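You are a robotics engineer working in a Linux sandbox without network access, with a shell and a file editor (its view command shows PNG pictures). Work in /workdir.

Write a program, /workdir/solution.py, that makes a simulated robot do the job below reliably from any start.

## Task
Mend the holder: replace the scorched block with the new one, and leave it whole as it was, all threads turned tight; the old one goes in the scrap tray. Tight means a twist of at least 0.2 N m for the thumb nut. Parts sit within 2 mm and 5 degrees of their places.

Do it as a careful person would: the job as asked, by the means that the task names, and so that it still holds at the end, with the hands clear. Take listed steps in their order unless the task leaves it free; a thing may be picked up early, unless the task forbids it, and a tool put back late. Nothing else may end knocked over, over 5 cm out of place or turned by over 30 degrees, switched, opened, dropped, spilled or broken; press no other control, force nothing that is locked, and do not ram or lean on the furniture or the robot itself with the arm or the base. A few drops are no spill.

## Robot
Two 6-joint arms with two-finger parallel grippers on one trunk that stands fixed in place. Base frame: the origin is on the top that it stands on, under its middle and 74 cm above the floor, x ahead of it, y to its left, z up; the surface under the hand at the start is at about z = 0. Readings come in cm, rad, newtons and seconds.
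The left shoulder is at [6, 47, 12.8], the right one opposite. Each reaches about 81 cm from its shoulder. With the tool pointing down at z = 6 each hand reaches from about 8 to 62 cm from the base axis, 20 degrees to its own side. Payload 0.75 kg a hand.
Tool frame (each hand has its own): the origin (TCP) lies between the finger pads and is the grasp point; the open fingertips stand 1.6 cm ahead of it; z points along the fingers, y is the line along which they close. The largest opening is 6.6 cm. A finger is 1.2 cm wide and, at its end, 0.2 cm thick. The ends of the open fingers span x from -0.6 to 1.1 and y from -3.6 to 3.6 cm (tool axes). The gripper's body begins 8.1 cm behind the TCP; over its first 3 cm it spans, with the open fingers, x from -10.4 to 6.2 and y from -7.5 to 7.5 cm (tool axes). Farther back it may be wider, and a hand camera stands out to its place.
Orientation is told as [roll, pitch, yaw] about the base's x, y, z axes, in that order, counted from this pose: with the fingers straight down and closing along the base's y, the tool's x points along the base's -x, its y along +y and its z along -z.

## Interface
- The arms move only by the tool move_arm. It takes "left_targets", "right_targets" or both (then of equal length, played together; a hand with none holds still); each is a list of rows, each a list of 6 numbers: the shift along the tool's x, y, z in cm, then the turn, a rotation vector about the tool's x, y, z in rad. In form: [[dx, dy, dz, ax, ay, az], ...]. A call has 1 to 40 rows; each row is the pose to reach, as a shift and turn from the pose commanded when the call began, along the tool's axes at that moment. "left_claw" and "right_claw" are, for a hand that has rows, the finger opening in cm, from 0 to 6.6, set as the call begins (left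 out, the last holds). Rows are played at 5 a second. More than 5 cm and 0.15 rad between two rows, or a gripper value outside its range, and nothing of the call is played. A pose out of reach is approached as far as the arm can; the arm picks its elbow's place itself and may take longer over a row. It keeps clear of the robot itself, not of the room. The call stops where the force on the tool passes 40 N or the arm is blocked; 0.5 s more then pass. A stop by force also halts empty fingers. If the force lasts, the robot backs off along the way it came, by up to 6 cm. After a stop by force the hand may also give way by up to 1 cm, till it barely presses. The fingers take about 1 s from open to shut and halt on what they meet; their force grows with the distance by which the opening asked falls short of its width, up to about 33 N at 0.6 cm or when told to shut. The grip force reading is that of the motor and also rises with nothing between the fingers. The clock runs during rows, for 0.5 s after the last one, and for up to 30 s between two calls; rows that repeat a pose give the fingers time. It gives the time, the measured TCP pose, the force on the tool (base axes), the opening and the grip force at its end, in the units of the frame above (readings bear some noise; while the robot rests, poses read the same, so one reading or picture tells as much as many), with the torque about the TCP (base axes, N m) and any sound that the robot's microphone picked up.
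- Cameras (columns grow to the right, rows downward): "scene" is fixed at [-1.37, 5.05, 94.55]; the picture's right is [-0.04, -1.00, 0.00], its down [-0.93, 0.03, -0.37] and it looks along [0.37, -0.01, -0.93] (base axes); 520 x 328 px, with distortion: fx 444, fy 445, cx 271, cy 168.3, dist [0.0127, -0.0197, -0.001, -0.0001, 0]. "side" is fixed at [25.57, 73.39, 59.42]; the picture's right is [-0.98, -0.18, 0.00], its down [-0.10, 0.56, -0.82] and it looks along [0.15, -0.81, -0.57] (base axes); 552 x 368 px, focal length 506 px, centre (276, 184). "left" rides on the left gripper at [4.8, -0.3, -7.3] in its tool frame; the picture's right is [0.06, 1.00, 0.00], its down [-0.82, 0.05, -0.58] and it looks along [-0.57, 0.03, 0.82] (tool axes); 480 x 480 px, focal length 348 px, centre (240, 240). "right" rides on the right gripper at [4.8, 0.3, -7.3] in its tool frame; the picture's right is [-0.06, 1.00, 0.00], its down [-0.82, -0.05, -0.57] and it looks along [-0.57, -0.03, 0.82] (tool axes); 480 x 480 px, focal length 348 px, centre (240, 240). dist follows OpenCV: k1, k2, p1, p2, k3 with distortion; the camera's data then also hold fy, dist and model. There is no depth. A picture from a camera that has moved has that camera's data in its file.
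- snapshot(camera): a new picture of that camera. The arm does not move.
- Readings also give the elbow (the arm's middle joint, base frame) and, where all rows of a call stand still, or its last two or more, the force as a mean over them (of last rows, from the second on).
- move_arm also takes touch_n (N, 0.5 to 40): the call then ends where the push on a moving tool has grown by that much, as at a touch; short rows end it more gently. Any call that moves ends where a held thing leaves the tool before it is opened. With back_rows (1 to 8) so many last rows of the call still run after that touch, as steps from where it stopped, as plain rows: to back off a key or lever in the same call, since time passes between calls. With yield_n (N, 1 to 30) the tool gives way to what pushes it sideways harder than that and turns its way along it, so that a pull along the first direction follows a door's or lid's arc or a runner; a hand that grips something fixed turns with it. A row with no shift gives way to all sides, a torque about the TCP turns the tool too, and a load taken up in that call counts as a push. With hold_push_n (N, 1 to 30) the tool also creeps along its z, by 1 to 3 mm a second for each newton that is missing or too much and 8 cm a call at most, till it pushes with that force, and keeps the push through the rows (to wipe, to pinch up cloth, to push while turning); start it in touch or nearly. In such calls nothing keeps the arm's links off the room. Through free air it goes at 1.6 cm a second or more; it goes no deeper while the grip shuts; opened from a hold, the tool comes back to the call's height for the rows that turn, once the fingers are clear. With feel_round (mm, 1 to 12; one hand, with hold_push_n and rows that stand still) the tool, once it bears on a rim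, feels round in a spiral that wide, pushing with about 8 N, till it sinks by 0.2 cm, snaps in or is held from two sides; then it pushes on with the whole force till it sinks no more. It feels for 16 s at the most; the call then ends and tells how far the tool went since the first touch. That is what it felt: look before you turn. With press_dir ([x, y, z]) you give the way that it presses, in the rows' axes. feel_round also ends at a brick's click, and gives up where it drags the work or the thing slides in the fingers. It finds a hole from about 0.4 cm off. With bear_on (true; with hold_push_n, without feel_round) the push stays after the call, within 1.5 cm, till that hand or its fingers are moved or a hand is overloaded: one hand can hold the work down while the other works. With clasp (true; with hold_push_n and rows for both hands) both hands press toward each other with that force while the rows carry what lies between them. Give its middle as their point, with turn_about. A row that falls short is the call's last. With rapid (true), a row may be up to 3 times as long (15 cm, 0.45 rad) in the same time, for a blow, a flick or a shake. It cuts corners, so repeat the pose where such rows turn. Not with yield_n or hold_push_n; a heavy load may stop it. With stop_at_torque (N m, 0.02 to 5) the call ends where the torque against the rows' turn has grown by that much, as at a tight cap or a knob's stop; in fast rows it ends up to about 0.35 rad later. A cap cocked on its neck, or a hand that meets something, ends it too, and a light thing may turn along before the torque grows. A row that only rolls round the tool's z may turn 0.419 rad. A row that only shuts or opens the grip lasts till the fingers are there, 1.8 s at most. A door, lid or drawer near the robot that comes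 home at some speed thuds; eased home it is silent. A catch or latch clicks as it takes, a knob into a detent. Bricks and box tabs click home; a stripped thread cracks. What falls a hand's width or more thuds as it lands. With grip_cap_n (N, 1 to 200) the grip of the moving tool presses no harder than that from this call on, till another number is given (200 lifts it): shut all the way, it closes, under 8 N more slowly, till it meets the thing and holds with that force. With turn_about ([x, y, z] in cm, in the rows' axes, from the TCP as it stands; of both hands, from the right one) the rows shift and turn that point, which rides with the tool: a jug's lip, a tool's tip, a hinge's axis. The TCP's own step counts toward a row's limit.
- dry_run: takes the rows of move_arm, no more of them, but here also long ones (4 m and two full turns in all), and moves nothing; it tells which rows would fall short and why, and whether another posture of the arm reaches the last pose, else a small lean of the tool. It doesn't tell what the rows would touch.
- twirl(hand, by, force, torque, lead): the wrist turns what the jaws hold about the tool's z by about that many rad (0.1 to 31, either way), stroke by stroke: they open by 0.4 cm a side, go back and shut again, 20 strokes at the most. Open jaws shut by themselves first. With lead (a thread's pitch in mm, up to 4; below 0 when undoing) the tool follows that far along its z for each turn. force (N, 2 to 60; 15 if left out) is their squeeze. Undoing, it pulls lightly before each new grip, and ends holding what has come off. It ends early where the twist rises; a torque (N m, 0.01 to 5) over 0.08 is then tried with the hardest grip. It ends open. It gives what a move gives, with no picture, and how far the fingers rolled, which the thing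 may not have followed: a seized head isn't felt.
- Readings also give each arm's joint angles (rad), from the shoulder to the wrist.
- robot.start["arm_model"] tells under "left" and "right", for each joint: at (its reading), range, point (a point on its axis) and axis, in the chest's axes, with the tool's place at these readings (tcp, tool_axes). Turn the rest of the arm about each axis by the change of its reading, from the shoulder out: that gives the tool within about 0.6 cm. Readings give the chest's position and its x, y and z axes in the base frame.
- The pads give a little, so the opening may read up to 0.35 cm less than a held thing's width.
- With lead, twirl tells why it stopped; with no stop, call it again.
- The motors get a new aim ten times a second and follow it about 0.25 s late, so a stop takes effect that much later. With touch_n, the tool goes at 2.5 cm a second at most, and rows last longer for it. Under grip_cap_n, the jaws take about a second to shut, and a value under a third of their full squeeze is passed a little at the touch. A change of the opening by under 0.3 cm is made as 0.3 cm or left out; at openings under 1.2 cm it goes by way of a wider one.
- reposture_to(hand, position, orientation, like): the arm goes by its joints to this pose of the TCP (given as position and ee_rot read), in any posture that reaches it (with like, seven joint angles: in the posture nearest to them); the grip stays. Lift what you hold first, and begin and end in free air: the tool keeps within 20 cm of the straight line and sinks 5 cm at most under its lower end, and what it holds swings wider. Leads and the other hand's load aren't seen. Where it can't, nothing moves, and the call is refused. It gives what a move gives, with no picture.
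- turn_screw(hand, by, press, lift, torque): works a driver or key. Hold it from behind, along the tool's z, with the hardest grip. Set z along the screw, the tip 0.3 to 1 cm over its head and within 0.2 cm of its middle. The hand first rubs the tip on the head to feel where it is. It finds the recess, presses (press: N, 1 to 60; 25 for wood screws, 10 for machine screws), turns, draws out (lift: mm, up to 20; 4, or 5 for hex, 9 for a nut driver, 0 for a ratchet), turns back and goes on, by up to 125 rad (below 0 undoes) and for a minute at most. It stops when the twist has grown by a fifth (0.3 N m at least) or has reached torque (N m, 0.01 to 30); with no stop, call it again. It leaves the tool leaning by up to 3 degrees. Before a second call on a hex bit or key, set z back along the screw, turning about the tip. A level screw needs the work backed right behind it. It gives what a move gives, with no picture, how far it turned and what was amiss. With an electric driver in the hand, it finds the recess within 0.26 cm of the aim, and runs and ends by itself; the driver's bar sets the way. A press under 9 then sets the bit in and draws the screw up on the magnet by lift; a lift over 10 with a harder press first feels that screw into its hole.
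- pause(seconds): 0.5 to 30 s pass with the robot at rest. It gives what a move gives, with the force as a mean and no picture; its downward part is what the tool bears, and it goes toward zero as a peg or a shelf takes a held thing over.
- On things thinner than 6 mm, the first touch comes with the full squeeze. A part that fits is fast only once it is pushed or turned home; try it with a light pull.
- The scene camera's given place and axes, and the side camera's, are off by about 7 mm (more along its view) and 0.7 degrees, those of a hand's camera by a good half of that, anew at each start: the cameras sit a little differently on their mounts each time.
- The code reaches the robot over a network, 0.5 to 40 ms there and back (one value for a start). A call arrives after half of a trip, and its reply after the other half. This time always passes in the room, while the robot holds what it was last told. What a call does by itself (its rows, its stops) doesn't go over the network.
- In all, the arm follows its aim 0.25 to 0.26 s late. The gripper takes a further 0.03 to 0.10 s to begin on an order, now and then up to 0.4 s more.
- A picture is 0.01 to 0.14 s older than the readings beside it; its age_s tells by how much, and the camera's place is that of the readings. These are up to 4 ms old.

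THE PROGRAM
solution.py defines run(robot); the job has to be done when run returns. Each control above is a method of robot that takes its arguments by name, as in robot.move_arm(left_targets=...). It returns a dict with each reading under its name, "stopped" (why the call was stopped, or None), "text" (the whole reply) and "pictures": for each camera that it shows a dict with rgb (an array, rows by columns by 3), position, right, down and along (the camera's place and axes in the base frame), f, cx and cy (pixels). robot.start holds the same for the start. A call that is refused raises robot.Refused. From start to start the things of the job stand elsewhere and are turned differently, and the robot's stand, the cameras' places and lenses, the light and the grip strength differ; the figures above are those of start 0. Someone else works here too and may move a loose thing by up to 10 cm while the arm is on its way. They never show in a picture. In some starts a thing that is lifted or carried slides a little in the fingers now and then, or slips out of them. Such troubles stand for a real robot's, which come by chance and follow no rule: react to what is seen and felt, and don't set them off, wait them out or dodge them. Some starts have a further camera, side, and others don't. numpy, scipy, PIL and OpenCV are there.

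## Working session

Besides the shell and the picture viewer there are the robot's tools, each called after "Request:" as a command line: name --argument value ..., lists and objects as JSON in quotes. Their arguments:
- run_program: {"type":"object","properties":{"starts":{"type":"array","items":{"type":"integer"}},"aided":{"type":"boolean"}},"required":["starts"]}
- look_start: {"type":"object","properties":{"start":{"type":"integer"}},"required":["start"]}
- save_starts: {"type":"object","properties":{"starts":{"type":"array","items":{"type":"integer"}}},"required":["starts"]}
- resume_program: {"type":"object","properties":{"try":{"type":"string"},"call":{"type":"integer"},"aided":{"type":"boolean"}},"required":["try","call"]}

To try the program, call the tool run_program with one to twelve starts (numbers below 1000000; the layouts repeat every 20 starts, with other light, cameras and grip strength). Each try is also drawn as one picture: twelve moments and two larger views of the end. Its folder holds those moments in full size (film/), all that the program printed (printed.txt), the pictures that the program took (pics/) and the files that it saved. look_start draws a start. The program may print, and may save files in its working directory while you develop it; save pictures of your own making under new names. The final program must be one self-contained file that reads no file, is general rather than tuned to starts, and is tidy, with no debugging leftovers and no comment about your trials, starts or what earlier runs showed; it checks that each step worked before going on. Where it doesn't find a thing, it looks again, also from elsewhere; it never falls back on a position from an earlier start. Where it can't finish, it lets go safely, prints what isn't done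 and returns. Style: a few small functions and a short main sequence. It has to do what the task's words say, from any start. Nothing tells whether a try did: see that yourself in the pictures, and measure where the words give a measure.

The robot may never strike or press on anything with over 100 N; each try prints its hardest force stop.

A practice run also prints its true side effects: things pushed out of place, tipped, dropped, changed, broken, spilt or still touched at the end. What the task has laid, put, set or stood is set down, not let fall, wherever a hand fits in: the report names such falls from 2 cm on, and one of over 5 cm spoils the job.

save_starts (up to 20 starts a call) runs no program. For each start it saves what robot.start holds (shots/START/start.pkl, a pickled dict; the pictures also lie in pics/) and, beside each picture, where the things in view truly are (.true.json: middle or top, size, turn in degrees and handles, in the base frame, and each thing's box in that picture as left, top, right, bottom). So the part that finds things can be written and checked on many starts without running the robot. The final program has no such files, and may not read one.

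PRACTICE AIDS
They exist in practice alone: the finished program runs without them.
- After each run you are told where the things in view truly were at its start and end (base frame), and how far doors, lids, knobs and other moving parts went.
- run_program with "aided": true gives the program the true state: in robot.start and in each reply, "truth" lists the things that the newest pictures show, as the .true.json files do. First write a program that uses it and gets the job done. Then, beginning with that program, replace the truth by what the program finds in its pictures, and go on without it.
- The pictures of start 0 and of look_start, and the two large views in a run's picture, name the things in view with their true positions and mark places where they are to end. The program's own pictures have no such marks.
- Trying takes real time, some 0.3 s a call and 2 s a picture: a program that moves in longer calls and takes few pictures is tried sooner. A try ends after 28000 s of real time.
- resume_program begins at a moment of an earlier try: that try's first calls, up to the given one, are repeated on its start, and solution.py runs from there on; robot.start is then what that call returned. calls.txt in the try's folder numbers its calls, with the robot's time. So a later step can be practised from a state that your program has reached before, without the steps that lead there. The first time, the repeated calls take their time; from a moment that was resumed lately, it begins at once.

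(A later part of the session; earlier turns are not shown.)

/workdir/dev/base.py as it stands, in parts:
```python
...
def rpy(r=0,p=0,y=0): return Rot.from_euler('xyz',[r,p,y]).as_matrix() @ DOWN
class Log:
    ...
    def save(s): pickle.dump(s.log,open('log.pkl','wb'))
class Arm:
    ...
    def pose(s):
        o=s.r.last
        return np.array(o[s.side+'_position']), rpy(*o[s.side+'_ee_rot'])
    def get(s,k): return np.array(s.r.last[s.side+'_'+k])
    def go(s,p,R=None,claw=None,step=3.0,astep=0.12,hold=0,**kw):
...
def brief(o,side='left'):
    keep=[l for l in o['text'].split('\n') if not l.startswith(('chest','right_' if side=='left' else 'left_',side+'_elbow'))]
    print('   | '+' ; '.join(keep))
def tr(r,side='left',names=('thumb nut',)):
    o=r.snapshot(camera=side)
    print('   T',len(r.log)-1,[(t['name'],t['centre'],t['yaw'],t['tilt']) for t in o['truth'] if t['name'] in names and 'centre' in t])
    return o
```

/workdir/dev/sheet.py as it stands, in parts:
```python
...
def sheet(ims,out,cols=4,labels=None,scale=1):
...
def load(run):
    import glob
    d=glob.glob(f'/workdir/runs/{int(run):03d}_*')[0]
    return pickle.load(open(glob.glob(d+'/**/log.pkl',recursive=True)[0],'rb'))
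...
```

Request:
run_program --starts '[0]' --aided true

```text
start 0: the program ran to its end; ended at 281 s after 23 calls; force stops 0; side effects: none; picture: runs/003_start0/film.png
truly, at the start (base frame, cm): block middle [38.4, 3.7, 1.7], turned -133.0 degrees; connector nest middle [29.5, 10.0, 4.2], turned -90.0 degrees; thumb nut middle [29.5, 16.4, 4.6], turned -90.0 degrees; thumb nut middle [29.5, 3.6, 4.6], turned -90.0 degrees; scorched block middle [29.5, 10.0, 3.1], turned -90.0 degrees; scrap tray top [32.6, -14.4, 0.4], turned -105.0 degrees; scrap tray middle [32.6, -14.4, 1.4], turned -105.0 degrees; test holder leaflet middle [63.0, 9.6, 13.3], turned -101.0 degrees; parts bin middle [37.0, -47.0, 5.0], turned -92.0 degrees
truly, at the end (base frame, cm): block middle [38.4, 3.7, 1.7], turned -133.0 degrees; connector nest middle [29.5, 10.0, 4.2], turned -90.0 degrees; thumb nut middle [29.5, 16.4, 5.1], turned 3.0 degrees; thumb nut middle [29.5, 3.6, 4.6], turned -90.0 degrees; scorched block middle [29.5, 10.0, 3.1], turned -90.0 degrees; scrap tray top [32.6, -14.4, 0.4], turned -105.0 degrees; parts bin middle [37.0, -47.0, 5.0], turned -92.0 degrees; scrap tray middle [32.6, -14.4, 1.4], turned -105.0 degrees; test holder leaflet middle [63.0, 9.6, 13.3], turned -101.0 degrees; harness clip middle [63.9, -44.6, 1.2], turned -20.0 degrees
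, 0.05] ; left_width: 4.07 ; left_grip_force: 0.1 ; left_joint angles: [0.915, 0.223, 0.0, 1.874, -0.005, 1.038, 0.819] ; fingers rolled: -6.283 ; strokes: 4
['stopped', 'text', 'clock', 'left_position', 'left_ee_rot', 'left_wrist_force', 'left_mean force', 'left_wrist_torque', 'left_width', 'left_grip_force', 'left_joint angles', 'left_elbow', 'right_position', 'right_ee_rot', 'right_wrist_force', 'right_mean force', 'right_wrist_torque', 'right_width', 'right_grip_force', 'right_joint angles', 'right_elbow', 'chest position', 'chest axes', 'fingers rolled', 'strokes', 'truth', 'pictures']
   T 17 [('thumb nut', [29.5, 16.4, 5.0], -99.0, 0), ('thumb nut', [29.5, 3.6, 4.6], -90.0, 0)]
   | clock: 147.9 ; left_position: [29.66, 16.58, 5.74] ; left_ee_rot: [0.003, -0.004, -0.129] ; left_wrist_force: [-1.3, 0.3, 0.3] ; left_mean force: [-0.37, 0.51, 0.11] ; left_wrist_torque: [0.0, -0.07, 0.06] ; left_width: 4.07 ; left_grip_force: 0.0 ; left_joint angles: [0.911, 0.227, 0.0, 1.866, -0.005, 1.049, 0.784] ; fingers rolled: -6.283 ; strokes: 4
['stopped', 'text', 'clock', 'left_position', 'left_ee_rot', 'left_wrist_force', 'left_mean force', 'left_wrist_torque', 'left_width', 'left_grip_force', 'left_joint angles', 'left_elbow', 'right_position', 'right_ee_rot', 'right_wrist_force', 'right_mean force', 'right_wrist_torque', 'right_width', 'right_grip_force', 'right_joint angles', 'right_elbow', 'chest position', 'chest axes', 'fingers rolled', 'strokes', 'truth', 'pictures']
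   T 19 [('thumb nut', [29.5, 16.4, 5.1], -100.0, 0), ('thumb nut', [29.5, 3.6, 4.6], -90.0, 0)]
   | clock: 217.4 ; left_position: [29.59, 16.69, 5.99] ; left_ee_rot: [0.0, -0.013, 1.724] ; left_wrist_force: [0.7, -0.8, 1.0] ; left_mean force: [0.42, -0.39, 0.18] ; left_wrist_torque: [0.02, 0.03, 0.01] ; left_width: 4.0 ; left_grip_force: 0.1 ; left_joint angles: [0.913, 0.225, 0.0, 1.861, -0.007, 1.066, 2.639] ; fingers rolled: -14.486 ; strokes: 6
   T 21 [('thumb nut', [29.5, 16.0, 4.9], 2.0, 33), ('thumb nut', [29.5, 3.6, 4.6], -90.0, 0)]
   | clock: 280.6 ; left_position: [29.66, 16.5, 6.09] ; left_ee_rot: [0.005, -0.021, 1.695] ; left_wrist_force: [0.8, 0.0, -0.4] ; left_mean force: [0.83, -0.83, -0.01] ; left_wrist_torque: [0.02, 0.02, 0.01] ; left_width: 4.07 ; left_grip_force: 0.1 ; left_joint angles: [0.915, 0.234, 0.0, 1.843, -0.005, 1.084, 2.611] ; fingers rolled: -12.566 ; strokes: 5
   T 23 [('thumb nut', [29.5, 16.4, 5.1], 3.0, 0), ('thumb nut', [29.5, 3.6, 4.6], -90.0, 0)]
```

```bash
cd /workdir; grep -v "^\[" runs/003_start0/printed.txt | cut -c1-420; python3 dev/sheet.py 3 1 99 5 0.75
```

```text
1 right cmd [ 30. -30.  25.] err [ 0.12  0.23 -0.09] [ 0.286 -0.115 -0.114] F [1.4 1.2 1. ] w 6.59 g 0.1 None []
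2 left cmd [29.5 16.3  9. ] err [ 0.3  -0.11  0.48] [-0.401 -0.229 -0.115] F [-0.2 -0.7  1.1] w 4.0 g 0.0 None []
3 left cmd [29.26  16.388  8.616] err [ 0.34  -0.088  0.434] [-0.401 -0.115 -0.   ] F [ 0.9 -0.4  1.1] w 4.0 g 0.1 None []
4 left cmd [29.18  16.388  8.576] err [ 0.31  -0.048  0.344] [-0.286 -0.115 -0.   ] F [0.9 0.5 0.5] w 4.0 g 0.0 None []
   T 5 [('thumb nut', [29.5, 16.4, 4.6], -90.0, 0), ('thumb nut', [29.5, 3.6, 4.6], -90.0, 0)]
6 left cmd [29.5 16.3  5.8] err [ 0.17 -0.26  0.57] [-0.516 -0.286 -0.116] F [ 0.6 -0.8  0.8] w 4.0 g 0.0 None []
7 left cmd [29.364 16.508  5.344] err [ 0.146 -0.258  0.496] [-0.516 -0.171 -0.115] F [ 1.  -0.6  1.2] w 4.0 g 0.0 None []
8 left cmd [29.356 16.548  5.312] err [ 0.154 -0.278  0.508] [-0.401 -0.171 -0.115] F [-0.4  0.5  1.6] w 4.0 g 0.0 None []
   T 9 [('thumb nut', [29.5, 16.4, 4.6], -90.0, 0), ('thumb nut', [29.5, 3.6, 4.6], -90.0, 0)]
10 left cmd [29.356 16.548  5.312] err [0.174 0.082 0.348] [ 0.115 -0.057  0.115] F [-1.4  2.4  7.6] w 2.59 g 12.4 None []
   | clock: 10.8 ; left_position: [29.53, 16.63, 5.66] ; left_ee_rot: [0.002, -0.001, 0.002] ; left_wrist_force: [-1.4, 2.4, 7.6] ; left_mean force: [-0.76, 1.66, 4.93] ; left_wrist_torque: [0.1, 0.06, -0.05] ; left_width: 2.59 ; left_grip_force: 12.4 ; left_joint angles: [0.913, 0.225, 0.0, 1.873, -0.002, 1.044, 0.915] ; left joints allow a turn about the tool's z of: [3.84, -2.094]
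   T 11 [('thumb nut', [29.5, 16.4, 4.6], -90.0, 0), ('thumb nut', [29.5, 3.6, 4.6], -90.0, 0)]
   | clock: 44.2 ; left_position: [29.45, 16.59, 5.71] ; left_ee_rot: [0.002, 0.005, -0.033] ; left_wrist_force: [-0.6, 1.1, 0.2] ; left_mean force: [0.0, -0.04, 0.12] ; left_wrist_torque: [0.02, -0.05, 0.04] ; left_width: 4.07 ; left_grip_force: 0.1 ; left_joint angles: [0.913, 0.225, 0.0, 1.869, 0.003, 1.051, 0.878] ; fingers rolled: -6.283 ; strokes: 4
   T 13 [('thumb nut', [29.5, 16.4, 4.7], -93.0, 0), ('thumb nut', [29.5, 3.6, 4.6], -90.0, 0)]
   | clock: 78.8 ; left_position: [29.48, 16.62, 5.65] ; left_ee_rot: [0.002, -0.002, -0.059] ; left_wrist_force: [-1.2, 0.2, 0.3] ; left_mean force: [-0.52, 0.44, -0.06] ; left_wrist_torque: [-0.02, -0.04, 0.05] ; left_width: 4.07 ; left_grip_force: 0.0 ; left_joint angles: [0.915, 0.225, 0.0, 1.873, -0.002, 1.044, 0.855] ; fingers rolled: -6.283 ; strokes: 4
   T 15 [('thumb nut', [29.5, 16.4, 4.8], -96.0, 0), ('thumb nut', [29.5, 3.6, 4.6], -90.0, 0)]
   | clock: 113.0 ; left_position: [29.55, 16.62, 5.65] ; left_ee_rot: [0.0, -0.007, -0.098] ; left_wrist_force: [-1.0, -0.1, 0.2] ; left_mean force: [-0.77, 0.32, -0.22] ; left_wrist_torque: [-0.02, -0.03, 0.05] ; left_width: 4.07 ; left_grip_force: 0.1 ; left_joint angles: [0.915, 0.223, 0.0, 1.874, -0.005, 1.038, 0.819] ; fingers rolled: -6.283 ; strokes: 4
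   T 17 [('thumb nut', [29.5, 16.4, 5.0], -99.0, 0), ('thumb nut', [29.5, 3.6, 4.6], -90.0, 0)]
   | clock: 147.9 ; left_position: [29.66, 16.58, 5.74] ; left_ee_rot: [0.003, -0.004, -0.129] ; left_wrist_force: [-1.3, 0.3, 0.3] ; left_mean force: [-0.37, 0.51, 0.11] ; left_wrist_torque: [0.0, -0.07, 0.06] ; left_width: 4.07 ; left_grip_force: 0.0 ; left_joint angles: [0.911, 0.227, 0.0, 1.866, -0.005, 1.049, 0.784] ; fingers rolled: -6.283 ; strokes: 4
   T 19 [('thumb nut', [29.5, 16.4, 5.1], -100.0, 0), ('thumb nut', [29.5, 3.6, 4.6], -90.0, 0)]
   | clock: 217.4 ; left_position: [29.59, 16.69, 5.99] ; left_ee_rot: [0.0, -0.013, 1.724] ; left_wrist_force: [0.7, -0.8, 1.0] ; left_mean force: [0.42, -0.39, 0.18] ; left_wrist_torque: [0.02, 0.03, 0.01] ; left_width: 4.0 ; left_grip_force: 0.1 ; left_joint angles: [0.913, 0.225, 0.0, 1.861, -0.007, 1.066, 2.639] ; fingers rolled: -14.486 ; strokes: 6
   T 21 [('thumb nut', [29.5, 16.0, 4.9], 2.0, 33), ('thumb nut', [29.5, 3.6, 4.6], -90.0, 0)]
   | clock: 280.6 ; left_position: [29.66, 16.5, 6.09] ; left_ee_rot: [0.005, -0.021, 1.695] ; left_wrist_force: [0.8, 0.0, -0.4] ; left_mean force: [0.83, -0.83, -0.01] ; left_wrist_torque: [0.02, 0.02, 0.01] ; left_width: 4.07 ; left_grip_force: 0.1 ; left_joint angles: [0.915, 0.234, 0.0, 1.843, -0.005, 1.084, 2.611] ; fingers rolled: -12.566 ; strokes: 5
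   T 23 [('thumb nut', [29.5, 16.4, 5.1], 3.0, 0), ('thumb nut', [29.5, 3.6, 4.6], -90.0, 0)]
```

View /workdir/view/a.png

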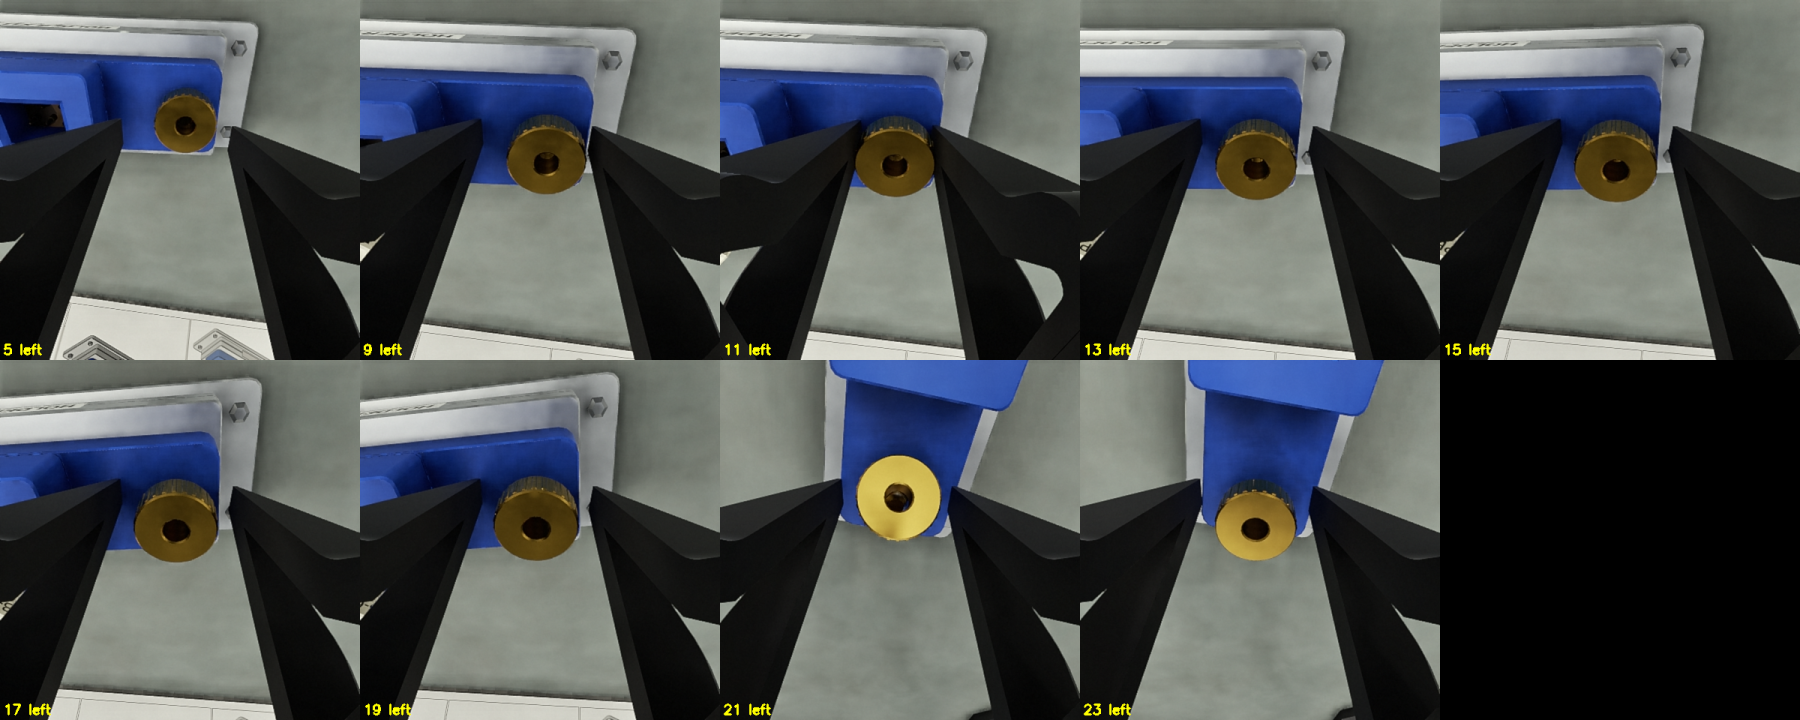

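```bash
cd /workdir; ls -l --time-style=full-iso runs/003_start0 | head; cat > dev/e1.py <<'E'
def settle(L,p,R=None,n=2,**k):
    p=np.array(p,float); L.go(p,R,hold=1,**k)
    for i in range(n):
        m,_=L.pose(); L.go(L.cp+(p-m)*0.8,hold=1)
def roll(L,a,dz=0,claw=None,**kw):
    n=int(np.ceil(abs(a)/0.4))
    rows=[[0,0,dz*(i+1)/n,0,0,a*(i+1)/n] for i in range(n)]
    k={L.side+'_targets':rows}
    if claw is not None: k[L.side+'_claw']=claw
    o=L.r.move_arm(**k,**kw)
    L.cp=L.cp+L.cR[:,2]*dz; L.cR=L.cR@Rot.from_rotvec([0,0,a]).as_matrix()
    m,mR=L.pose()
    print(len(L.r.log)-1,'roll',a,'t',o['clock'],'pos',m,np.degrees(Rot.from_matrix(mR@L.cR.T).as_rotvec()),'F',L.get('wrist_force'),'T',L.get('wrist_torque'),'w',L.get('width'),o['stopped'])
    return o
def undo(r,L,p):
    settle(L,p+[0,0,3],rpy(),claw=4.0)
    settle(L,p); tr(r)
    roll(L,3.0)
    for i in range(6):
        L.go(L.cp,claw=0,hold=0,grip_cap_n=20)
        roll(L,-4.8,-0.095); tr(r)
        if i<5:
            L.go(L.cp,claw=3.6)
            roll(L,4.8)
    L.go(L.cp+[0,0,1.0],step=0.3,hold=1); tr(r)
    L.go(L.cp+[0,0,2.0],step=0.5,hold=1); tr(r)
    roll(L,1.8); tr(r)
def put(r,L,p):
    L.go([p[0],p[1],10]); settle(L,np.array(p)+[0,0,1],n=1); tr(r)
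    brief(L.go(L.cp-[0,0,2],step=0.3,touch_n=4)); L.cp,_=L.pose(); tr(r)
    L.go(L.cp,claw=5.5); L.go(L.cp+[0,0,3]); tr(r); L.go([p[0],p[1],10]); tr(r)
def run(robot):
    r=Log(robot)
    try:
        L=Arm(r,'left'); R=Arm(r,'right')
        o=R.go([30,-30,25],rpy())
        c=np.array([29.5,10,0])
        undo(r,L,c+[0.0,6.6,5.7]); put(r,L,[30,28,1.9])
        undo(r,L,c+[0.0,-6.2,5.7]); put(r,L,[24,28,1.9])
        L.go(c+[0,0,12]); tr(r)
        L.go(c+[0,6.4,8]); tr(r)
        settle(L,c+[0,0.2,9],rpy(),claw=6.6); tr(r)
        settle(L,c+[0,0.2,6.0]); tr(r)
        L.go(L.cp,claw=0,hold=1,grip_cap_n=20); tr(r,names=('connector nest',))
        for k in range(4):
            L.go(L.cp+[0,0,1.2],step=0.3,hold=1); tr(r,names=('connector nest',))
        put(r,L,[19,10,3.6])
        L.go(L.cp,claw=6.6)
        for d,ori in [([0,0,12],rpy()),([0,6.4,9],rpy()),([0,-6.4,9],rpy()),([0,0,14],rpy(0,0.55,0)),([-3,0,10],rpy(0,-0.5,0)),([0,6,14],rpy(0,0,-1.57)),([0,0,14],rpy(0,0,1.57)),([0,0,9],rpy())]:
            L.go(c+d,ori,hold=2); tr(r,names=())
        settle(L,c+[0,0.2,4.4]); tr(r)
        L.go(L.cp,claw=0,hold=1,grip_cap_n=20); tr(r,names=('scorched block',))
        for k in range(3):
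            L.go(L.cp+[0,0,1.2],step=0.3,hold=1); tr(r,names=('scorched block',))
        L.go([32.6,-14.4,10]); put(r,L,[32.6,-14.4,3.3])
        L.go(L.cp,claw=6.6)
        for d,ori in [([0,0,12],rpy()),([0,0,6],rpy()),([0,6.4,7],rpy()),([0,-6.4,7],rpy()),([0,0,10],rpy(0,0.55,0)),([-3,0,10],rpy(0,-0.5,0)),([0,6,10],rpy(0,0,-1.57)),([0,0,7],rpy(0,0,1.57))]:
            L.go(c+d,ori,hold=2); tr(r,names=())
    finally: r.save()
E
cat dev/base.py dev/e1.py > solution.py
```

```text
total 9692
-rw-r--r-- 1 agent agent     409 1970-01-01 00:00:00.000000000 +0000 calls.txt
drwxr-xr-x 2 agent agent    4096 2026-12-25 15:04:00.494520936 +0000 film
-rw-r--r-- 1 agent agent 1101311 1970-01-01 00:00:00.000000000 +0000 film.png
-rw-r--r-- 1 agent agent 8795506 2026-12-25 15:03:44.574520354 +0000 log.pkl
drwxr-xr-x 2 agent agent    4096 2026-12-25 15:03:44.560747772 +0000 pics
-rw-r--r-- 1 agent agent    6124 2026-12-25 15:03:44.566520353 +0000 printed.txt
-rw-r--r-- 1 agent agent    2926 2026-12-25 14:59:11.121450620 +0000 solution.py
```

Request:
run_program --starts '[0]' --aided true

```text
start 0: the program ran to its end; ended at 248 s after 198 calls; force stops 7, the hardest at 59 N; side effects: none; picture: runs/004_start0/film.png
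truly, at the start (base frame, cm): block middle [38.4, 3.7, 1.7], turned -133.0 degrees; connector nest middle [29.5, 10.0, 4.2], turned -90.0 degrees; thumb nut middle [29.5, 16.4, 4.6], turned -90.0 degrees; thumb nut middle [29.5, 3.6, 4.6], turned -90.0 degrees; scorched block middle [29.5, 10.0, 3.1], turned -90.0 degrees; scrap tray top [32.6, -14.4, 0.4], turned -105.0 degrees; scrap tray middle [32.6, -14.4, 1.4], turned -105.0 degrees; test holder leaflet middle [63.0, 9.6, 13.3], turned -101.0 degrees; parts bin middle [37.0, -47.0, 5.0], turned -92.0 degrees
truly, at the end (base frame, cm): block middle [37.3, 4.7, 1.7], turned -126.0 degrees; connector nest middle [29.5, 9.9, 4.2], turned -90.0 degrees; thumb nut middle [29.5, 16.4, 5.1], turned 17.0 degrees; thumb nut middle [29.5, 3.6, 5.2], turned 104.0 degrees; scorched block middle [29.5, 10.0, 3.1], turned -90.0 degrees; scrap tray top [29.3, -17.9, 0.4], turned -86.0 degrees; scrap tray middle [29.3, -17.9, 1.4], turned -86.0 degrees; parts bin middle [37.0, -47.0, 5.0], turned -92.0 degrees; harness clip middle [63.9, -44.6, 1.2], turned -20.0 degrees
4, -13.05, 2.51] ; left_ee_rot: [-0.092, -0.068, 0.009] ; left_wrist_force: [-1.1, 3.1, 1.3] ; left_wrist_torque: [-0.04, -0.01, 0.04] ; left_width: 0.0 ; left_grip_force: 25.7 ; left_joint angles: [1.342, 1.169, 0.0, 0.291, -0.045, 1.576, 1.344] ; left joints allow a turn about the tool's z of: [4.363, -1.571] ; stops so far: 6, the hardest at 59 N ; stopped in row 7 (left hand): the force on the tool changed by as much as was asked; the commanded pose now lies on the row's line, as far along as the tool got
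   T 176 [('thumb nut', [29.5, 16.4, 5.1], 17.0, 0), ('thumb nut', [29.5, 3.6, 5.2], 104.0, 0)]
177 left cmd [ 20.84 -13.05   2.51] err [ 0.    0.01 -0.02] [-5.145 -3.906  0.111] F [-1.5 -0.9  0.5] w 5.51 g 0.1 None []
178 left cmd [ 20.84 -13.05   5.51] err [-0.13  0.8  -2.03] [-3.367 -3.506  0.298] F [-1.1  0.3 -1.1] w 5.51 g 0.0 None []
   T 179 [('thumb nut', [29.5, 16.4, 5.1], 17.0, 0), ('thumb nut', [29.5, 3.6, 5.2], 104.0, 0)]
180 left cmd [ 32.6 -14.4  10. ] err [-11.92   2.15  -6.45] [-3.367 -3.506  0.298] F [-0.6  0.4 -2.7] w 5.51 g 0.1 None []
   T 181 [('thumb nut', [29.5, 16.4, 5.1], 17.0, 0), ('thumb nut', [29.5, 3.6, 5.2], 104.0, 0)]
182 left cmd [ 32.6 -14.4  10. ] err [-11.88   2.04  -5.64] [-4.05  -3.741  0.383] F [ 0.2  0.2 -1.4] w 6.59 g 0.0 None []
183 left cmd [29.5 10.  12. ] err [-12.32   1.61  -7.33] [-4.979 -3.784 -0.05 ] F [ 0.8 -2.6  0.2] w 6.59 g 0.1 None []
   T 184 []
185 left cmd [29.5 10.   6. ] err [-12.08   1.12  -3.71] [-6.018 -4.115 -0.331] F [-0.2  0.   3.8] w 6.59 g 0.0 stopped in row 3 (left hand): the force on the tool passed its limit at 40 N (the readings are from after the stop); the commanded pose is now the measured one []
   T 186 []
187 left cmd [29.5 16.4  7. ] err [-12.2    0.95  -4.43] [-5.905 -4.113 -0.384] F [ 0.8 -1.5 -1.3] w 6.59 g 0.0 None []
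   T 188 []
189 left cmd [29.5  3.6  7. ] err [-12.14   1.58  -3.04] [-5.788 -4.116 -0.323] F [-0.5  2.6  1.3] w 6.59 g 0.0 None []
   T 190 []
191 left cmd [29.5 10.  10. ] err [-12.4    1.25  -3.96] [-5.834 -4.222 -0.464] F [ 1.  -2.7  0.1] w 6.59 g 0.0 None []
   T 192 []
193 left cmd [26.5 10.  10. ] err [-12.19   1.25  -3.61] [-6.859 -4.188 -0.141] F [0.7 0.3 0.9] w 6.59 g 0.1 None []
   T 194 []
195 left cmd [29.5 16.  10. ] err [-12.62   1.74  -4.45] [-6.032 -3.864 -0.425] F [-1.5  2.   0.7] w 6.59 g 0.0 None []
   T 196 []
197 left cmd [29.5 10.   7. ] err [-12.1    1.51  -3.67] [-5.814 -4.022 -0.538] F [0.2 2.4 0.3] w 6.59 g 0.1 None []
   T 198 []
```

```bash
cd /workdir; cat runs/004_start0/printed.txt | grep -v "left cmd" | cut -c1-330
```

```text
1 right cmd [ 30. -30.  25.] err [ 0.12  0.23 -0.09] [ 0.286 -0.115 -0.114] F [1.4 1.2 1. ] w 6.59 g 0.1 None []
   T 8 [('thumb nut', [29.5, 16.4, 4.6], -90.0, 0), ('thumb nut', [29.5, 3.6, 4.6], -90.0, 0)]
9 roll 3.0 t 10.8 pos [29.37 16.39  5.64] [-0.475 -0.707  0.57 ] F [-0.2 -0.6  0.2] T [-0.04 -0.01  0.  ] w 4.0 None
11 roll -4.8 t 15.0 pos [29.57 16.72  5.62] [-0.415 -0.505 -0.858] F [-0.3  0.8  1.6] T [-0.02 -0.16 -0.07] w 2.59 None
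   T 12 [('thumb nut', [29.5, 16.4, 4.7], 179.0, 0), ('thumb nut', [29.5, 3.6, 4.6], -90.0, 0)]
14 roll 4.8 t 18.9 pos [29.32 16.59  5.65] [-0.38  -0.172  0.573] F [-0.1 -0.3  0.7] T [ 0.04 -0.01 -0.01] w 3.59 None
16 roll -4.8 t 22.9 pos [29.55 16.86  5.69] [ 0.051 -0.224 -0.745] F [-2.   3.   3.9] T [-0.02 -0.04 -0.07] w 2.55 None
   T 17 [('thumb nut', [29.5, 16.4, 4.8], 95.0, 0), ('thumb nut', [29.5, 3.6, 4.6], -90.0, 0)]
19 roll 4.8 t 27.2 pos [29.58 16.72  5.65] [-0.345 -0.4    1.087] F [ 0.2 -1.   0.8] T [-0.01 -0.02  0.03] w 3.55 None
21 roll -4.8 t 31.4 pos [29.61 16.68  5.65] [-0.527 -0.53  -0.857] F [ 1.8 -2.2 -0.1] T [-0.05 -0.18 -0.04] w 2.59 None
   T 22 [('thumb nut', [29.5, 16.4, 4.9], 9.0, 0), ('thumb nut', [29.5, 3.6, 4.6], -90.0, 0)]
24 roll 4.8 t 35.3 pos [29.48 16.83  5.65] [ 0.034 -0.227  0.917] F [-1.   1.  -0.3] T [-0.01  0.02  0.03] w 3.59 None
26 roll -4.8 t 39.5 pos [29.58 16.77  5.71] [-0.061 -0.249 -0.515] F [-1.3  2.1  4.2] T [-0.01 -0.08 -0.02] w 2.55 None
   T 27 [('thumb nut', [29.5, 16.4, 5.0], -80.0, 0), ('thumb nut', [29.5, 3.6, 4.6], -90.0, 0)]
29 roll 4.8 t 43.8 pos [29.53 16.81  5.65] [-0.135 -0.253  1.203] F [ 1.6 -0.6  0.1] T [0.04 0.03 0.04] w 3.55 None
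31 roll -4.8 t 47.9 pos [29.57 16.74  5.71] [-0.23  -0.286 -1.031] F [ 0.  -0.7  1.8] T [-0.02 -0.16 -0.1 ] w 2.59 None
   T 32 [('thumb nut', [29.5, 16.4, 5.1], -170.0, 0), ('thumb nut', [29.5, 3.6, 4.6], -90.0, 0)]
34 roll 4.8 t 51.7 pos [29.53 16.8   5.71] [-0.079 -0.244  0.974] F [ 0.   0.4 -0.9] T [-0.04  0.01  0.07] w 3.59 None
36 roll -4.8 t 56.0 pos [29.59 16.74  5.76] [-0.074 -0.193 -0.63 ] F [ 0.7 -1.6  0.1] T [ 0.01 -0.08 -0.08] w 2.55 None
   T 37 [('thumb nut', [29.5, 16.4, 5.2], 100.0, 0), ('thumb nut', [29.5, 3.6, 4.6], -90.0, 0)]
   T 39 [('thumb nut', [29.5, 16.4, 5.2], 100.0, 0), ('thumb nut', [29.5, 3.6, 4.6], -90.0, 0)]
   T 41 [('thumb nut', [29.5, 16.4, 5.2], 101.0, 0), ('thumb nut', [29.5, 3.6, 4.6], -90.0, 0)]
42 roll 1.8 t 61.4 pos [29.48 16.85  8.47] [0.4   0.287 0.285] F [ 1.  -1.5 -0.4] T [ 0.01 -0.05  0.03] w 0.0 stopped in row 5 (left hand): the held thing left the tool; the commanded pose is now the measured one
   T 43 [('thumb nut', [29.5, 16.4, 5.1], 17.0, 0), ('thumb nut', [29.5, 3.6, 4.6], -90.0, 0)]
   T 47 [('thumb nut', [29.5, 16.4, 5.1], 17.0, 0), ('thumb nut', [29.5, 3.6, 4.6], -90.0, 0)]
   | clock: 66.9 ; left_position: [30.1, 27.87, 1.71] ; left_ee_rot: [-0.005, -0.002, 0.003] ; left_wrist_force: [-0.2, -0.2, 2.8] ; left_wrist_torque: [0.03, 0.04, 0.01] ; left_width: 0.0 ; left_grip_force: 21.1 ; left_joint angles: [0.668, 0.094, 0.0, 2.227, 0.003, 0.817, 0.668] ; left joints allow a turn about the tool's z of
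   T 49 [('thumb nut', [29.5, 16.4, 5.1], 17.0, 0), ('thumb nut', [29.5, 3.6, 4.6], -90.0, 0)]
   T 52 [('thumb nut', [29.5, 16.4, 5.1], 17.0, 0), ('thumb nut', [29.5, 3.6, 4.6], -90.0, 0)]
   T 54 [('thumb nut', [29.5, 16.4, 5.1], 17.0, 0), ('thumb nut', [29.5, 3.6, 4.6], -90.0, 0)]
   T 61 [('thumb nut', [29.5, 16.4, 5.1], 17.0, 0), ('thumb nut', [29.5, 3.6, 4.6], -90.0, 0)]
62 roll 3.0 t 79.8 pos [28.2   3.3   5.73] [-0.454  0.34   0.001] F [-4.2 -0.5  6.4] T [0.14 0.15 0.11] w 4.03 None
64 roll -4.8 t 84.0 pos [29.44  4.84  5.82] [ 1.705  0.51  -0.342] F [-6.6 11.4 12.7] T [ 0.1   0.09 -0.11] w 2.55 None
   T 65 [('thumb nut', [29.5, 16.4, 5.1], 17.0, 0), ('thumb nut', [29.5, 3.6, 4.7], -179.0, 0)]
67 roll 4.8 t 88.0 pos [29.34  3.75  5.72] [-0.322 -0.568  0.399] F [ 0.3 -0.4  2. ] T [0.01 0.03 0.  ] w 3.55 None
69 roll -4.8 t 92.0 pos [29.6   4.11  5.77] [ 0.188 -0.31  -0.573] F [-2.4  2.9  7.4] T [-0.02 -0.03 -0.06] w 2.55 None
   T 70 [('thumb nut', [29.5, 16.4, 5.1], 17.0, 0), ('thumb nut', [29.5, 3.6, 4.8], 98.0, 0)]
72 roll 4.8 t 96.8 pos [29.3   3.75  5.72] [-0.185 -0.317  0.458] F [-0.9 -0.8  4.2] T [0.12 0.06 0.1 ] w 3.59 None
74 roll -4.8 t 101.0 pos [29.57  4.08  5.77] [ 0.231 -0.241 -0.631] F [-0.6  0.7  6.1] T [-0.03 -0.05 -0.06] w 2.59 None
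   T 75 [('thumb nut', [29.5, 16.4, 5.1], 17.0, 0), ('thumb nut', [29.5, 3.6, 4.9], 10.0, 0)]
77 roll 4.8 t 104.9 pos [29.51  4.    5.72] [ 0.156 -0.266  0.974] F [-1.   0.2  0.2] T [0.03 0.   0.04] w 3.55 None
79 roll -4.8 t 108.9 pos [29.61  3.95  5.77] [ 0.002 -0.528 -0.744] F [-1.   0.7  0.6] T [-0.01 -0.17 -0.06] w 2.59 None
   T 80 [('thumb nut', [29.5, 16.4, 5.1], 17.0, 0), ('thumb nut', [29.5, 3.6, 5.0], -79.0, 0)]
82 roll 4.8 t 112.8 pos [29.47  4.04  5.77] [ 0.318 -0.184  0.975] F [-1.4  2.6  0.8] T [-0.07  0.    0.04] w 3.59 None
84 roll -4.8 t 117.1 pos [29.61  3.89  5.74] [ 0.04  -0.696 -0.744] F [ 1.4 -1.2  0.6] T [-0.03 -0.19 -0.05] w 2.55 None
   T 85 [('thumb nut', [29.5, 16.4, 5.1], 17.0, 0), ('thumb nut', [29.5, 3.6, 5.1], -170.0, 0)]
87 roll 4.8 t 121.0 pos [29.56  4.03  5.73] [ 0.287 -0.362  1.204] F [ 1.1 -0.4 -0.3] T [ 0.02 -0.02  0.03] w 3.55 None
89 roll -4.8 t 125.7 pos [29.5   4.53  5.73] [ 1.314  0.423 -0.113] F [-1.1  4.5  5.3] T [ 0.08  0.05 -0.09] w 2.41 None
   T 90 [('thumb nut', [29.5, 16.4, 5.1], 17.0, 0), ('thumb nut', [29.5, 3.6, 5.2], 126.0, 0)]
   T 92 [('thumb nut', [29.5, 16.4, 5.1], 17.0, 0), ('thumb nut', [29.5, 3.6, 5.2], 126.0, 0)]
   T 94 [('thumb nut', [29.5, 16.4, 5.1], 17.0, 0), ('thumb nut', [29.5, 3.6, 5.2], 126.0, 0)]
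95 roll 1.8 t 130.2 pos [30.08  4.45  5.78] [ 1.905 -0.782 52.38 ] F [-1.4  0.7 -3.3] T [-0.09 -0.04 -0.03] w 2.44 stopped in row 4 (left hand): the force on the tool passed its limit at 49 N (the readings are from after the stop); the commanded pose is now the measured one
   T 96 [('thumb nut', [29.5, 16.4, 5.1], 17.0, 0), ('thumb nut', [29.5, 3.6, 5.2], 76.0, 0)]
   T 100 [('thumb nut', [29.5, 16.4, 5.1], 17.0, 0), ('thumb nut', [29.5, 3.6, 5.2], 81.0, 0)]
   | clock: 135.1 ; left_position: [30.05, 4.56, 5.7] ; left_ee_rot: [-0.042, 0.015, 0.956] ; left_wrist_force: [6.8, -11.3, -1.9] ; left_wrist_torque: [2.28, 2.2, -0.11] ; left_width: 2.44 ; left_grip_force: 20.7 ; left_joint angles: [1.056, 0.508, 0.0, 1.421, -0.003, 1.169, 2.014] ; left joints allow a turn about the tool's z 
   T 102 [('thumb nut', [29.5, 16.4, 5.1], 17.0, 0), ('thumb nut', [29.5, 3.6, 5.2], 81.0, 0)]
   T 105 [('thumb nut', [29.5, 16.4, 5.1], 17.0, 0), ('thumb nut', [29.5, 3.6, 5.2], 82.0, 0)]
   T 107 [('thumb nut', [29.5, 16.4, 5.1], 17.0, 0), ('thumb nut', [29.5, 3.6, 5.2], 125.0, 0)]
   T 109 [('thumb nut', [29.5, 16.4, 5.1], 17.0, 0), ('thumb nut', [29.5, 3.6, 5.2], 63.0, 0)]
   T 111 [('thumb nut', [29.5, 16.4, 5.1], 17.0, 0), ('thumb nut', [29.5, 3.6, 5.2], 63.0, 0)]
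   T 115 [('thumb nut', [29.5, 16.4, 5.1], 17.0, 0), ('thumb nut', [29.5, 3.6, 5.2], 63.0, 0)]
   T 119 [('thumb nut', [29.5, 16.4, 5.1], 17.0, 0), ('thumb nut', [29.5, 3.6, 5.2], 104.0, 0)]
   T 121 [('connector nest', [29.5, 10.1, 4.2], -90.0, 0)]
   T 123 [('connector nest', [29.5, 10.1, 4.2], -90.0, 0)]
   T 125 [('connector nest', [29.5, 10.1, 4.2], -90.0, 0)]
   T 127 [('connector nest', [29.5, 10.1, 4.2], -90.0, 0)]
   T 129 [('connector nest', [29.5, 10.1, 4.2], -90.0, 0)]
   T 133 [('thumb nut', [29.5, 16.4, 5.1], 17.0, 0), ('thumb nut', [29.5, 3.6, 5.2], 104.0, 0)]
   | clock: 174.2 ; left_position: [17.35, -11.05, 2.09] ; left_ee_rot: [-0.107, 0.028, 1.014] ; left_wrist_force: [-0.7, 4.0, 0.1] ; left_wrist_torque: [-0.03, 0.0, -0.02] ; left_width: 0.0 ; left_grip_force: 0.1 ; left_joint angles: [1.398, 0.929, 0.0, 0.778, -0.063, 1.344, 2.424] ; left joints allow a turn about the tool's z 
   T 135 [('thumb nut', [29.5, 16.4, 5.1], 17.0, 0), ('thumb nut', [29.5, 3.6, 5.2], 104.0, 0)]
   T 138 [('thumb nut', [29.5, 16.4, 5.1], 17.0, 0), ('thumb nut', [29.5, 3.6, 5.2], 104.0, 0)]
   T 140 [('thumb nut', [29.5, 16.4, 5.1], 17.0, 0), ('thumb nut', [29.5, 3.6, 5.2], 104.0, 0)]
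   T 143 []
   T 145 []
   T 147 []
   T 149 []
   T 151 []
   T 153 []
   T 155 []
   T 157 []
   T 161 [('thumb nut', [29.5, 16.4, 5.1], 17.0, 0), ('thumb nut', [29.5, 3.6, 5.2], 104.0, 0)]
   T 163 [('scorched block', [29.5, 10.0, 3.1], -90.0, 0)]
   T 165 [('scorched block', [29.5, 10.0, 3.1], -90.0, 0)]
   T 167 [('scorched block', [29.5, 10.0, 3.1], -90.0, 1)]
   T 169 [('scorched block', [29.5, 10.0, 3.1], -90.0, 1)]
   T 174 [('thumb nut', [29.5, 16.4, 5.1], 17.0, 0), ('thumb nut', [29.5, 3.6, 5.2], 104.0, 0)]
   | clock: 222.3 ; left_position: [20.84, -13.05, 2.51] ; left_ee_rot: [-0.092, -0.068, 0.009] ; left_wrist_force: [-1.1, 3.1, 1.3] ; left_wrist_torque: [-0.04, -0.01, 0.04] ; left_width: 0.0 ; left_grip_force: 25.7 ; left_joint angles: [1.342, 1.169, 0.0, 0.291, -0.045, 1.576, 1.344] ; left joints allow a turn about the tool's
   T 176 [('thumb nut', [29.5, 16.4, 5.1], 17.0, 0), ('thumb nut', [29.5, 3.6, 5.2], 104.0, 0)]
   T 179 [('thumb nut', [29.5, 16.4, 5.1], 17.0, 0), ('thumb nut', [29.5, 3.6, 5.2], 104.0, 0)]
   T 181 [('thumb nut', [29.5, 16.4, 5.1], 17.0, 0), ('thumb nut', [29.5, 3.6, 5.2], 104.0, 0)]
   T 184 []
   T 186 []
   T 188 []
   T 190 []
   T 192 []
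   T 194 []
   T 196 []
   T 198 []
```

```bash
cd /workdir/dev; cat > geo1.py <<'E'
import numpy as np, cv2
from scipy.spatial.transform import Rotation as Rot
from scipy.optimize import least_squares
from scipy.ndimage import map_coordinates
from sheet import *
np.set_printoptions(precision=3, suppress=True, linewidth=160)
F=348.3
def campose(p):
    R=np.c_[p['right'],p['down'],p['along']]; U,_,V=np.linalg.svd(R)
    return np.array(p['position'],float),U@V
def proj(P,c,R):
    q=(P-c)@R
    return q[:,:2]/q[:,2:]*F+239.5
# rim parametrisation: (corner signs, normal) so that dims can vary
def rim(sx,sy,r,step=0.2):
    S=[];N=[]
    hx,hy=sx/2-r,sy/2-r
    for k in range(4):
        n=np.round([np.cos(k*np.pi/2),np.sin(k*np.pi/2)]); t=np.array([-n[1],n[0]])
        h=hy if k%2==0 else hx
        m=int(round(2*h/step))
        for s in (np.arange(m)+.5)/max(m,1)*2-1: S.append(n+t*s); N.append(n)
        m=int(round(r*np.pi/2/step))
        for a in (np.arange(m)+.5)/max(m,1)*np.pi/2: S.append(n+t); N.append(n*np.cos(a)+t*np.sin(a))
    return np.array(S),np.array(N)
def pts(sol,S,N,top):
    cx,cy,sx,sy,r,z0,z1=sol[:7]
    xy=S*[sx/2-r,sy/2-r]+N*r+[cx,cy]
    return np.c_[xy,np.full(len(S),z1 if top else z0)]
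def hidden(P,c,solids):
    d=c-P; d/=np.linalg.norm(d,axis=1,keepdims=True)
    Q=P[:,None]+d[:,None]*np.arange(.12,9,.15)[None,:,None]
    h=np.zeros(len(P),bool)
    for s in solids:
        if len(s)>7 and s[7]=='hole': continue
        cx,cy,sx,sy,r,z0,z1=s[:7]
        q=np.abs(Q[...,:2]-[cx,cy])-[sx/2-r,sy/2-r]
        sd=np.linalg.norm(np.maximum(q,0),axis=-1)+np.minimum(q.max(-1),0)-r
        h|=((sd<-0.01)&(Q[...,2]<z1-0.01)&(Q[...,2]>z0)).any(1)
    return h
def samples(solids,c):
    out=[]
    for i,s in enumerate(solids):
        S,N=rim(*s[2:5])
        for top in (1,0):
            if not top and len(s)>7: continue
            P=pts(s,S,N,top); ok=~hidden(P,c,solids)
            if not top: ok&=((c-P)[:,:2]*N).sum(1)>0.5
            out.append((i,top,S[ok],N[ok]))
    return out
def allpts(solids,sm):
    P=np.vstack([pts(solids[i],S,N,top) for i,top,S,N in sm]); N=np.vstack([x[3] for x in sm])
    return P,np.c_[-N[:,1],N[:,0],0*N[:,0]]
def fingermask(rgb):
    m=(cv2.blur(rgb,(3,3)).max(2)<52).astype(np.uint8); m=cv2.morphologyEx(m,cv2.MORPH_OPEN,np.ones((5,5)))
    m[:135]=0
    n,l=cv2.connectedComponents(m); keep=[k for k in set(l[-1])|set(l[200:,0])|set(l[200:,-1]) if k]
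    return cv2.dilate(np.isin(l,keep).astype(np.uint8),np.ones((11,11)))>0
def measure(img,mask,P,T,c,R,rng):
    u=proj(P,c,R); t=proj(P+T*.02,c,R)-u; t/=np.linalg.norm(t,axis=1,keepdims=True); n=np.c_[t[:,1],-t[:,0]]
    s=np.arange(-rng-1.5,rng+1.6,.5)
    Q=u[:,None,None]+n[:,None,None]*s[None,:,None,None]+t[:,None,None]*np.array([-2,0,2.])[None,None,:,None]
    Q=Q.reshape(len(u),-1,2).astype(np.float32)
    v=cv2.remap(img,Q,None,cv2.INTER_LINEAR,borderMode=cv2.BORDER_REPLICATE).reshape(len(u),len(s),3,-1).mean(2)
    g=np.linalg.norm(v[:,4:]-v[:,:-4],axis=-1); ss=s[2:-2]
    k=np.argmax((g*np.exp(-.5*(ss/rng)**2))[:,1:-1],1)+1; i=np.arange(len(u))
    a,b,cc=g[i,k-1],g[i,k],g[i,k+1]
    off=ss[k]+.5*np.clip(.5*(a-cc)/np.minimum(a-2*b+cc,-1e-6),-1,1)
    ok=(u>3).all(1)&(u<476).all(1)&(b>5)&(b>=a)&(b>=cc)
    ui=np.clip(np.int32(u),0,479); ok&=~mask[ui[:,1],ui[:,0]]
    return u+n*off[:,None],n,ok*np.minimum(b/20,1)
def apply(x,c,R): return c+x[:3],Rot.from_rotvec(x[3:]).as_matrix()@R
def feat(rgb): return cv2.GaussianBlur(cv2.cvtColor(rgb.astype(np.float32)/255,cv2.COLOR_RGB2Lab)*np.float32([2.2,1.5,1.5]),(0,0),.7)
def fit(rgb,solids,c,R,ranges=(14,10,7,4,3,2,2)):
    img=feat(rgb); mask=fingermask(rgb)
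    for rng in ranges:
        sm=samples(solids,c); P,T=allpts(solids,sm)
        m,n,w=measure(img,mask,P,T,c,R,rng)
        def res(x): return np.r_[((proj(P,*apply(x,c,R))-m)*n).sum(1)*w,x[:3]*3,x[3:]*60]
        x=least_squares(res,np.zeros(6),loss='cauchy',f_scale=rng/4,max_nfev=10).x
        c,R=apply(x,c,R)
    r=((proj(P,c,R)-m)*n).sum(1)
    return c,R,np.median(np.abs(r[w>0])),(w>0).sum()
def draw(rgb,solids,c,R,k=2):
    im=cv2.resize(rgb,None,fx=k,fy=k,interpolation=cv2.INTER_CUBIC); P,_=allpts(solids,samples(solids,c))
    for u in (proj(P,c,R)+.5)*k-.5:
        if (np.abs(u)<3000).all(): cv2.circle(im,tuple(np.int32(np.round(u))),1,(255,0,0),-1)
    return im
D=dict(fx=8.0,fy=20.0,fr=.6,ft=.4,bx=6.2,by=17.0,br=.3,nr=.6,ty=5.2,tr=.4,wx=2.4,wy=3.0,hole=.8,nd=2.6,nz=5.4)
def model(D,nest=True,nuts=True):
    s=[(0,0,D['fx'],D['fy'],D['fr'],0,D['ft'],'top'),(0,0,D['bx'],D['by'],D['br'],D['ft'],2.4,'top')]
    if nest: s+=[(0,0,4.4,16,D['nr'],2.4,3.8),(0,0,4.4,D['ty'],D['tr'],3.8,6,'top'),(0,0,D['wx'],D['wy'],0,0,6,'hole')]
    if nuts:
        for y in (-6.4,6.4): s+=[(0,y,D['nd'],D['nd'],D['nd']/2,4.2,D['nz'],'top'),(0,y,D['hole'],D['hole'],D['hole']/2,0,D['nz'],'hole')]
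    return s
def bundle(views,D,keys,mk,iters=(5,4,3,2,2)):
    D=dict(D)
    for rng in iters:
        obs=[]
        for v in views:
            sol=mk(D,v); sm=samples(sol,v['c']); P,T=allpts(sol,sm)
            obs.append((sm,)+measure(feat(v['rgb']),fingermask(v['rgb']),P,T,v['c'],v['R'],rng))
        def res(x):
            DD={**D,**{k:D[k]+x[i] for i,k in enumerate(keys)}}; out=[x[:len(keys)]*3]
            for j,(v,(sm,m,n,w)) in enumerate(zip(views,obs)):
                P,_=allpts(mk(DD,v),sm); xx=x[len(keys)+6*j:][:6]
                out+=[(((proj(P,*apply(xx,v['c'],v['R']))-m)*n).sum(1)*w)[w>0],xx*[1,1,1,20,20,20]]
            return np.concatenate(out)
        s=least_squares(res,np.zeros(len(keys)+6*len(views)),loss='cauchy',f_scale=rng/4,max_nfev=8); x=s.x
        D.update({k:D[k]+x[i] for i,k in enumerate(keys)})
        for j,v in enumerate(views): v['c'],v['R']=apply(x[len(keys)+6*j:][:6],v['c'],v['R'])
        print(rng,np.median(np.abs(s.fun)),{k:round(float(D[k]),2) for k in keys})
    return D
if __name__=='__main__':
    log=load(2); H=np.array([29.5,10,0]); views=[]
    for i in (7,9,13,15,17,19,11):
        p=log[i][2]['pictures']['left']; c0,R0=campose(p); c0-=H
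        c,R,e,n=fit(p['rgb'],model(D)[2:],c0,R0)
        print(i,c-c0,np.degrees(Rot.from_matrix(R@R0.T).as_rotvec()),e,n)
        views.append(dict(rgb=p['rgb'],c=c,R=R))
    sheet([draw(v['rgb'],model(D),v['c'],v['R'])[:640] for v in views[:6]],'../view/a.png',2,None,.9)
E
python3 geo1.py
```

```text
7 [-0.172  0.348 -0.152] [-1.511 -1.647 -1.857] 0.1411154937931815 170
9 [ 0.056  0.464 -0.284] [-2.262 -0.684 -1.808] 0.27742658029944245 144
13 [-0.074  0.112 -0.319] [-1.396 -1.062 -0.588] 0.11159707581512435 191
15 [0.019 0.206 0.137] [-0.228  0.952 -2.514] 0.18428058210785428 215
17 [ 0.199 -0.405 -0.091] [-0.293 -0.443 -1.709] 0.19519438707778913 287
19 [-0.596  0.066 -0.048] [-0.865 -1.625 -1.677] 0.18396816468796812 215
11 [ 0.127  0.168 -0.141] [-0.818 -0.316 -1.716] 0.22852222290870242 209
```

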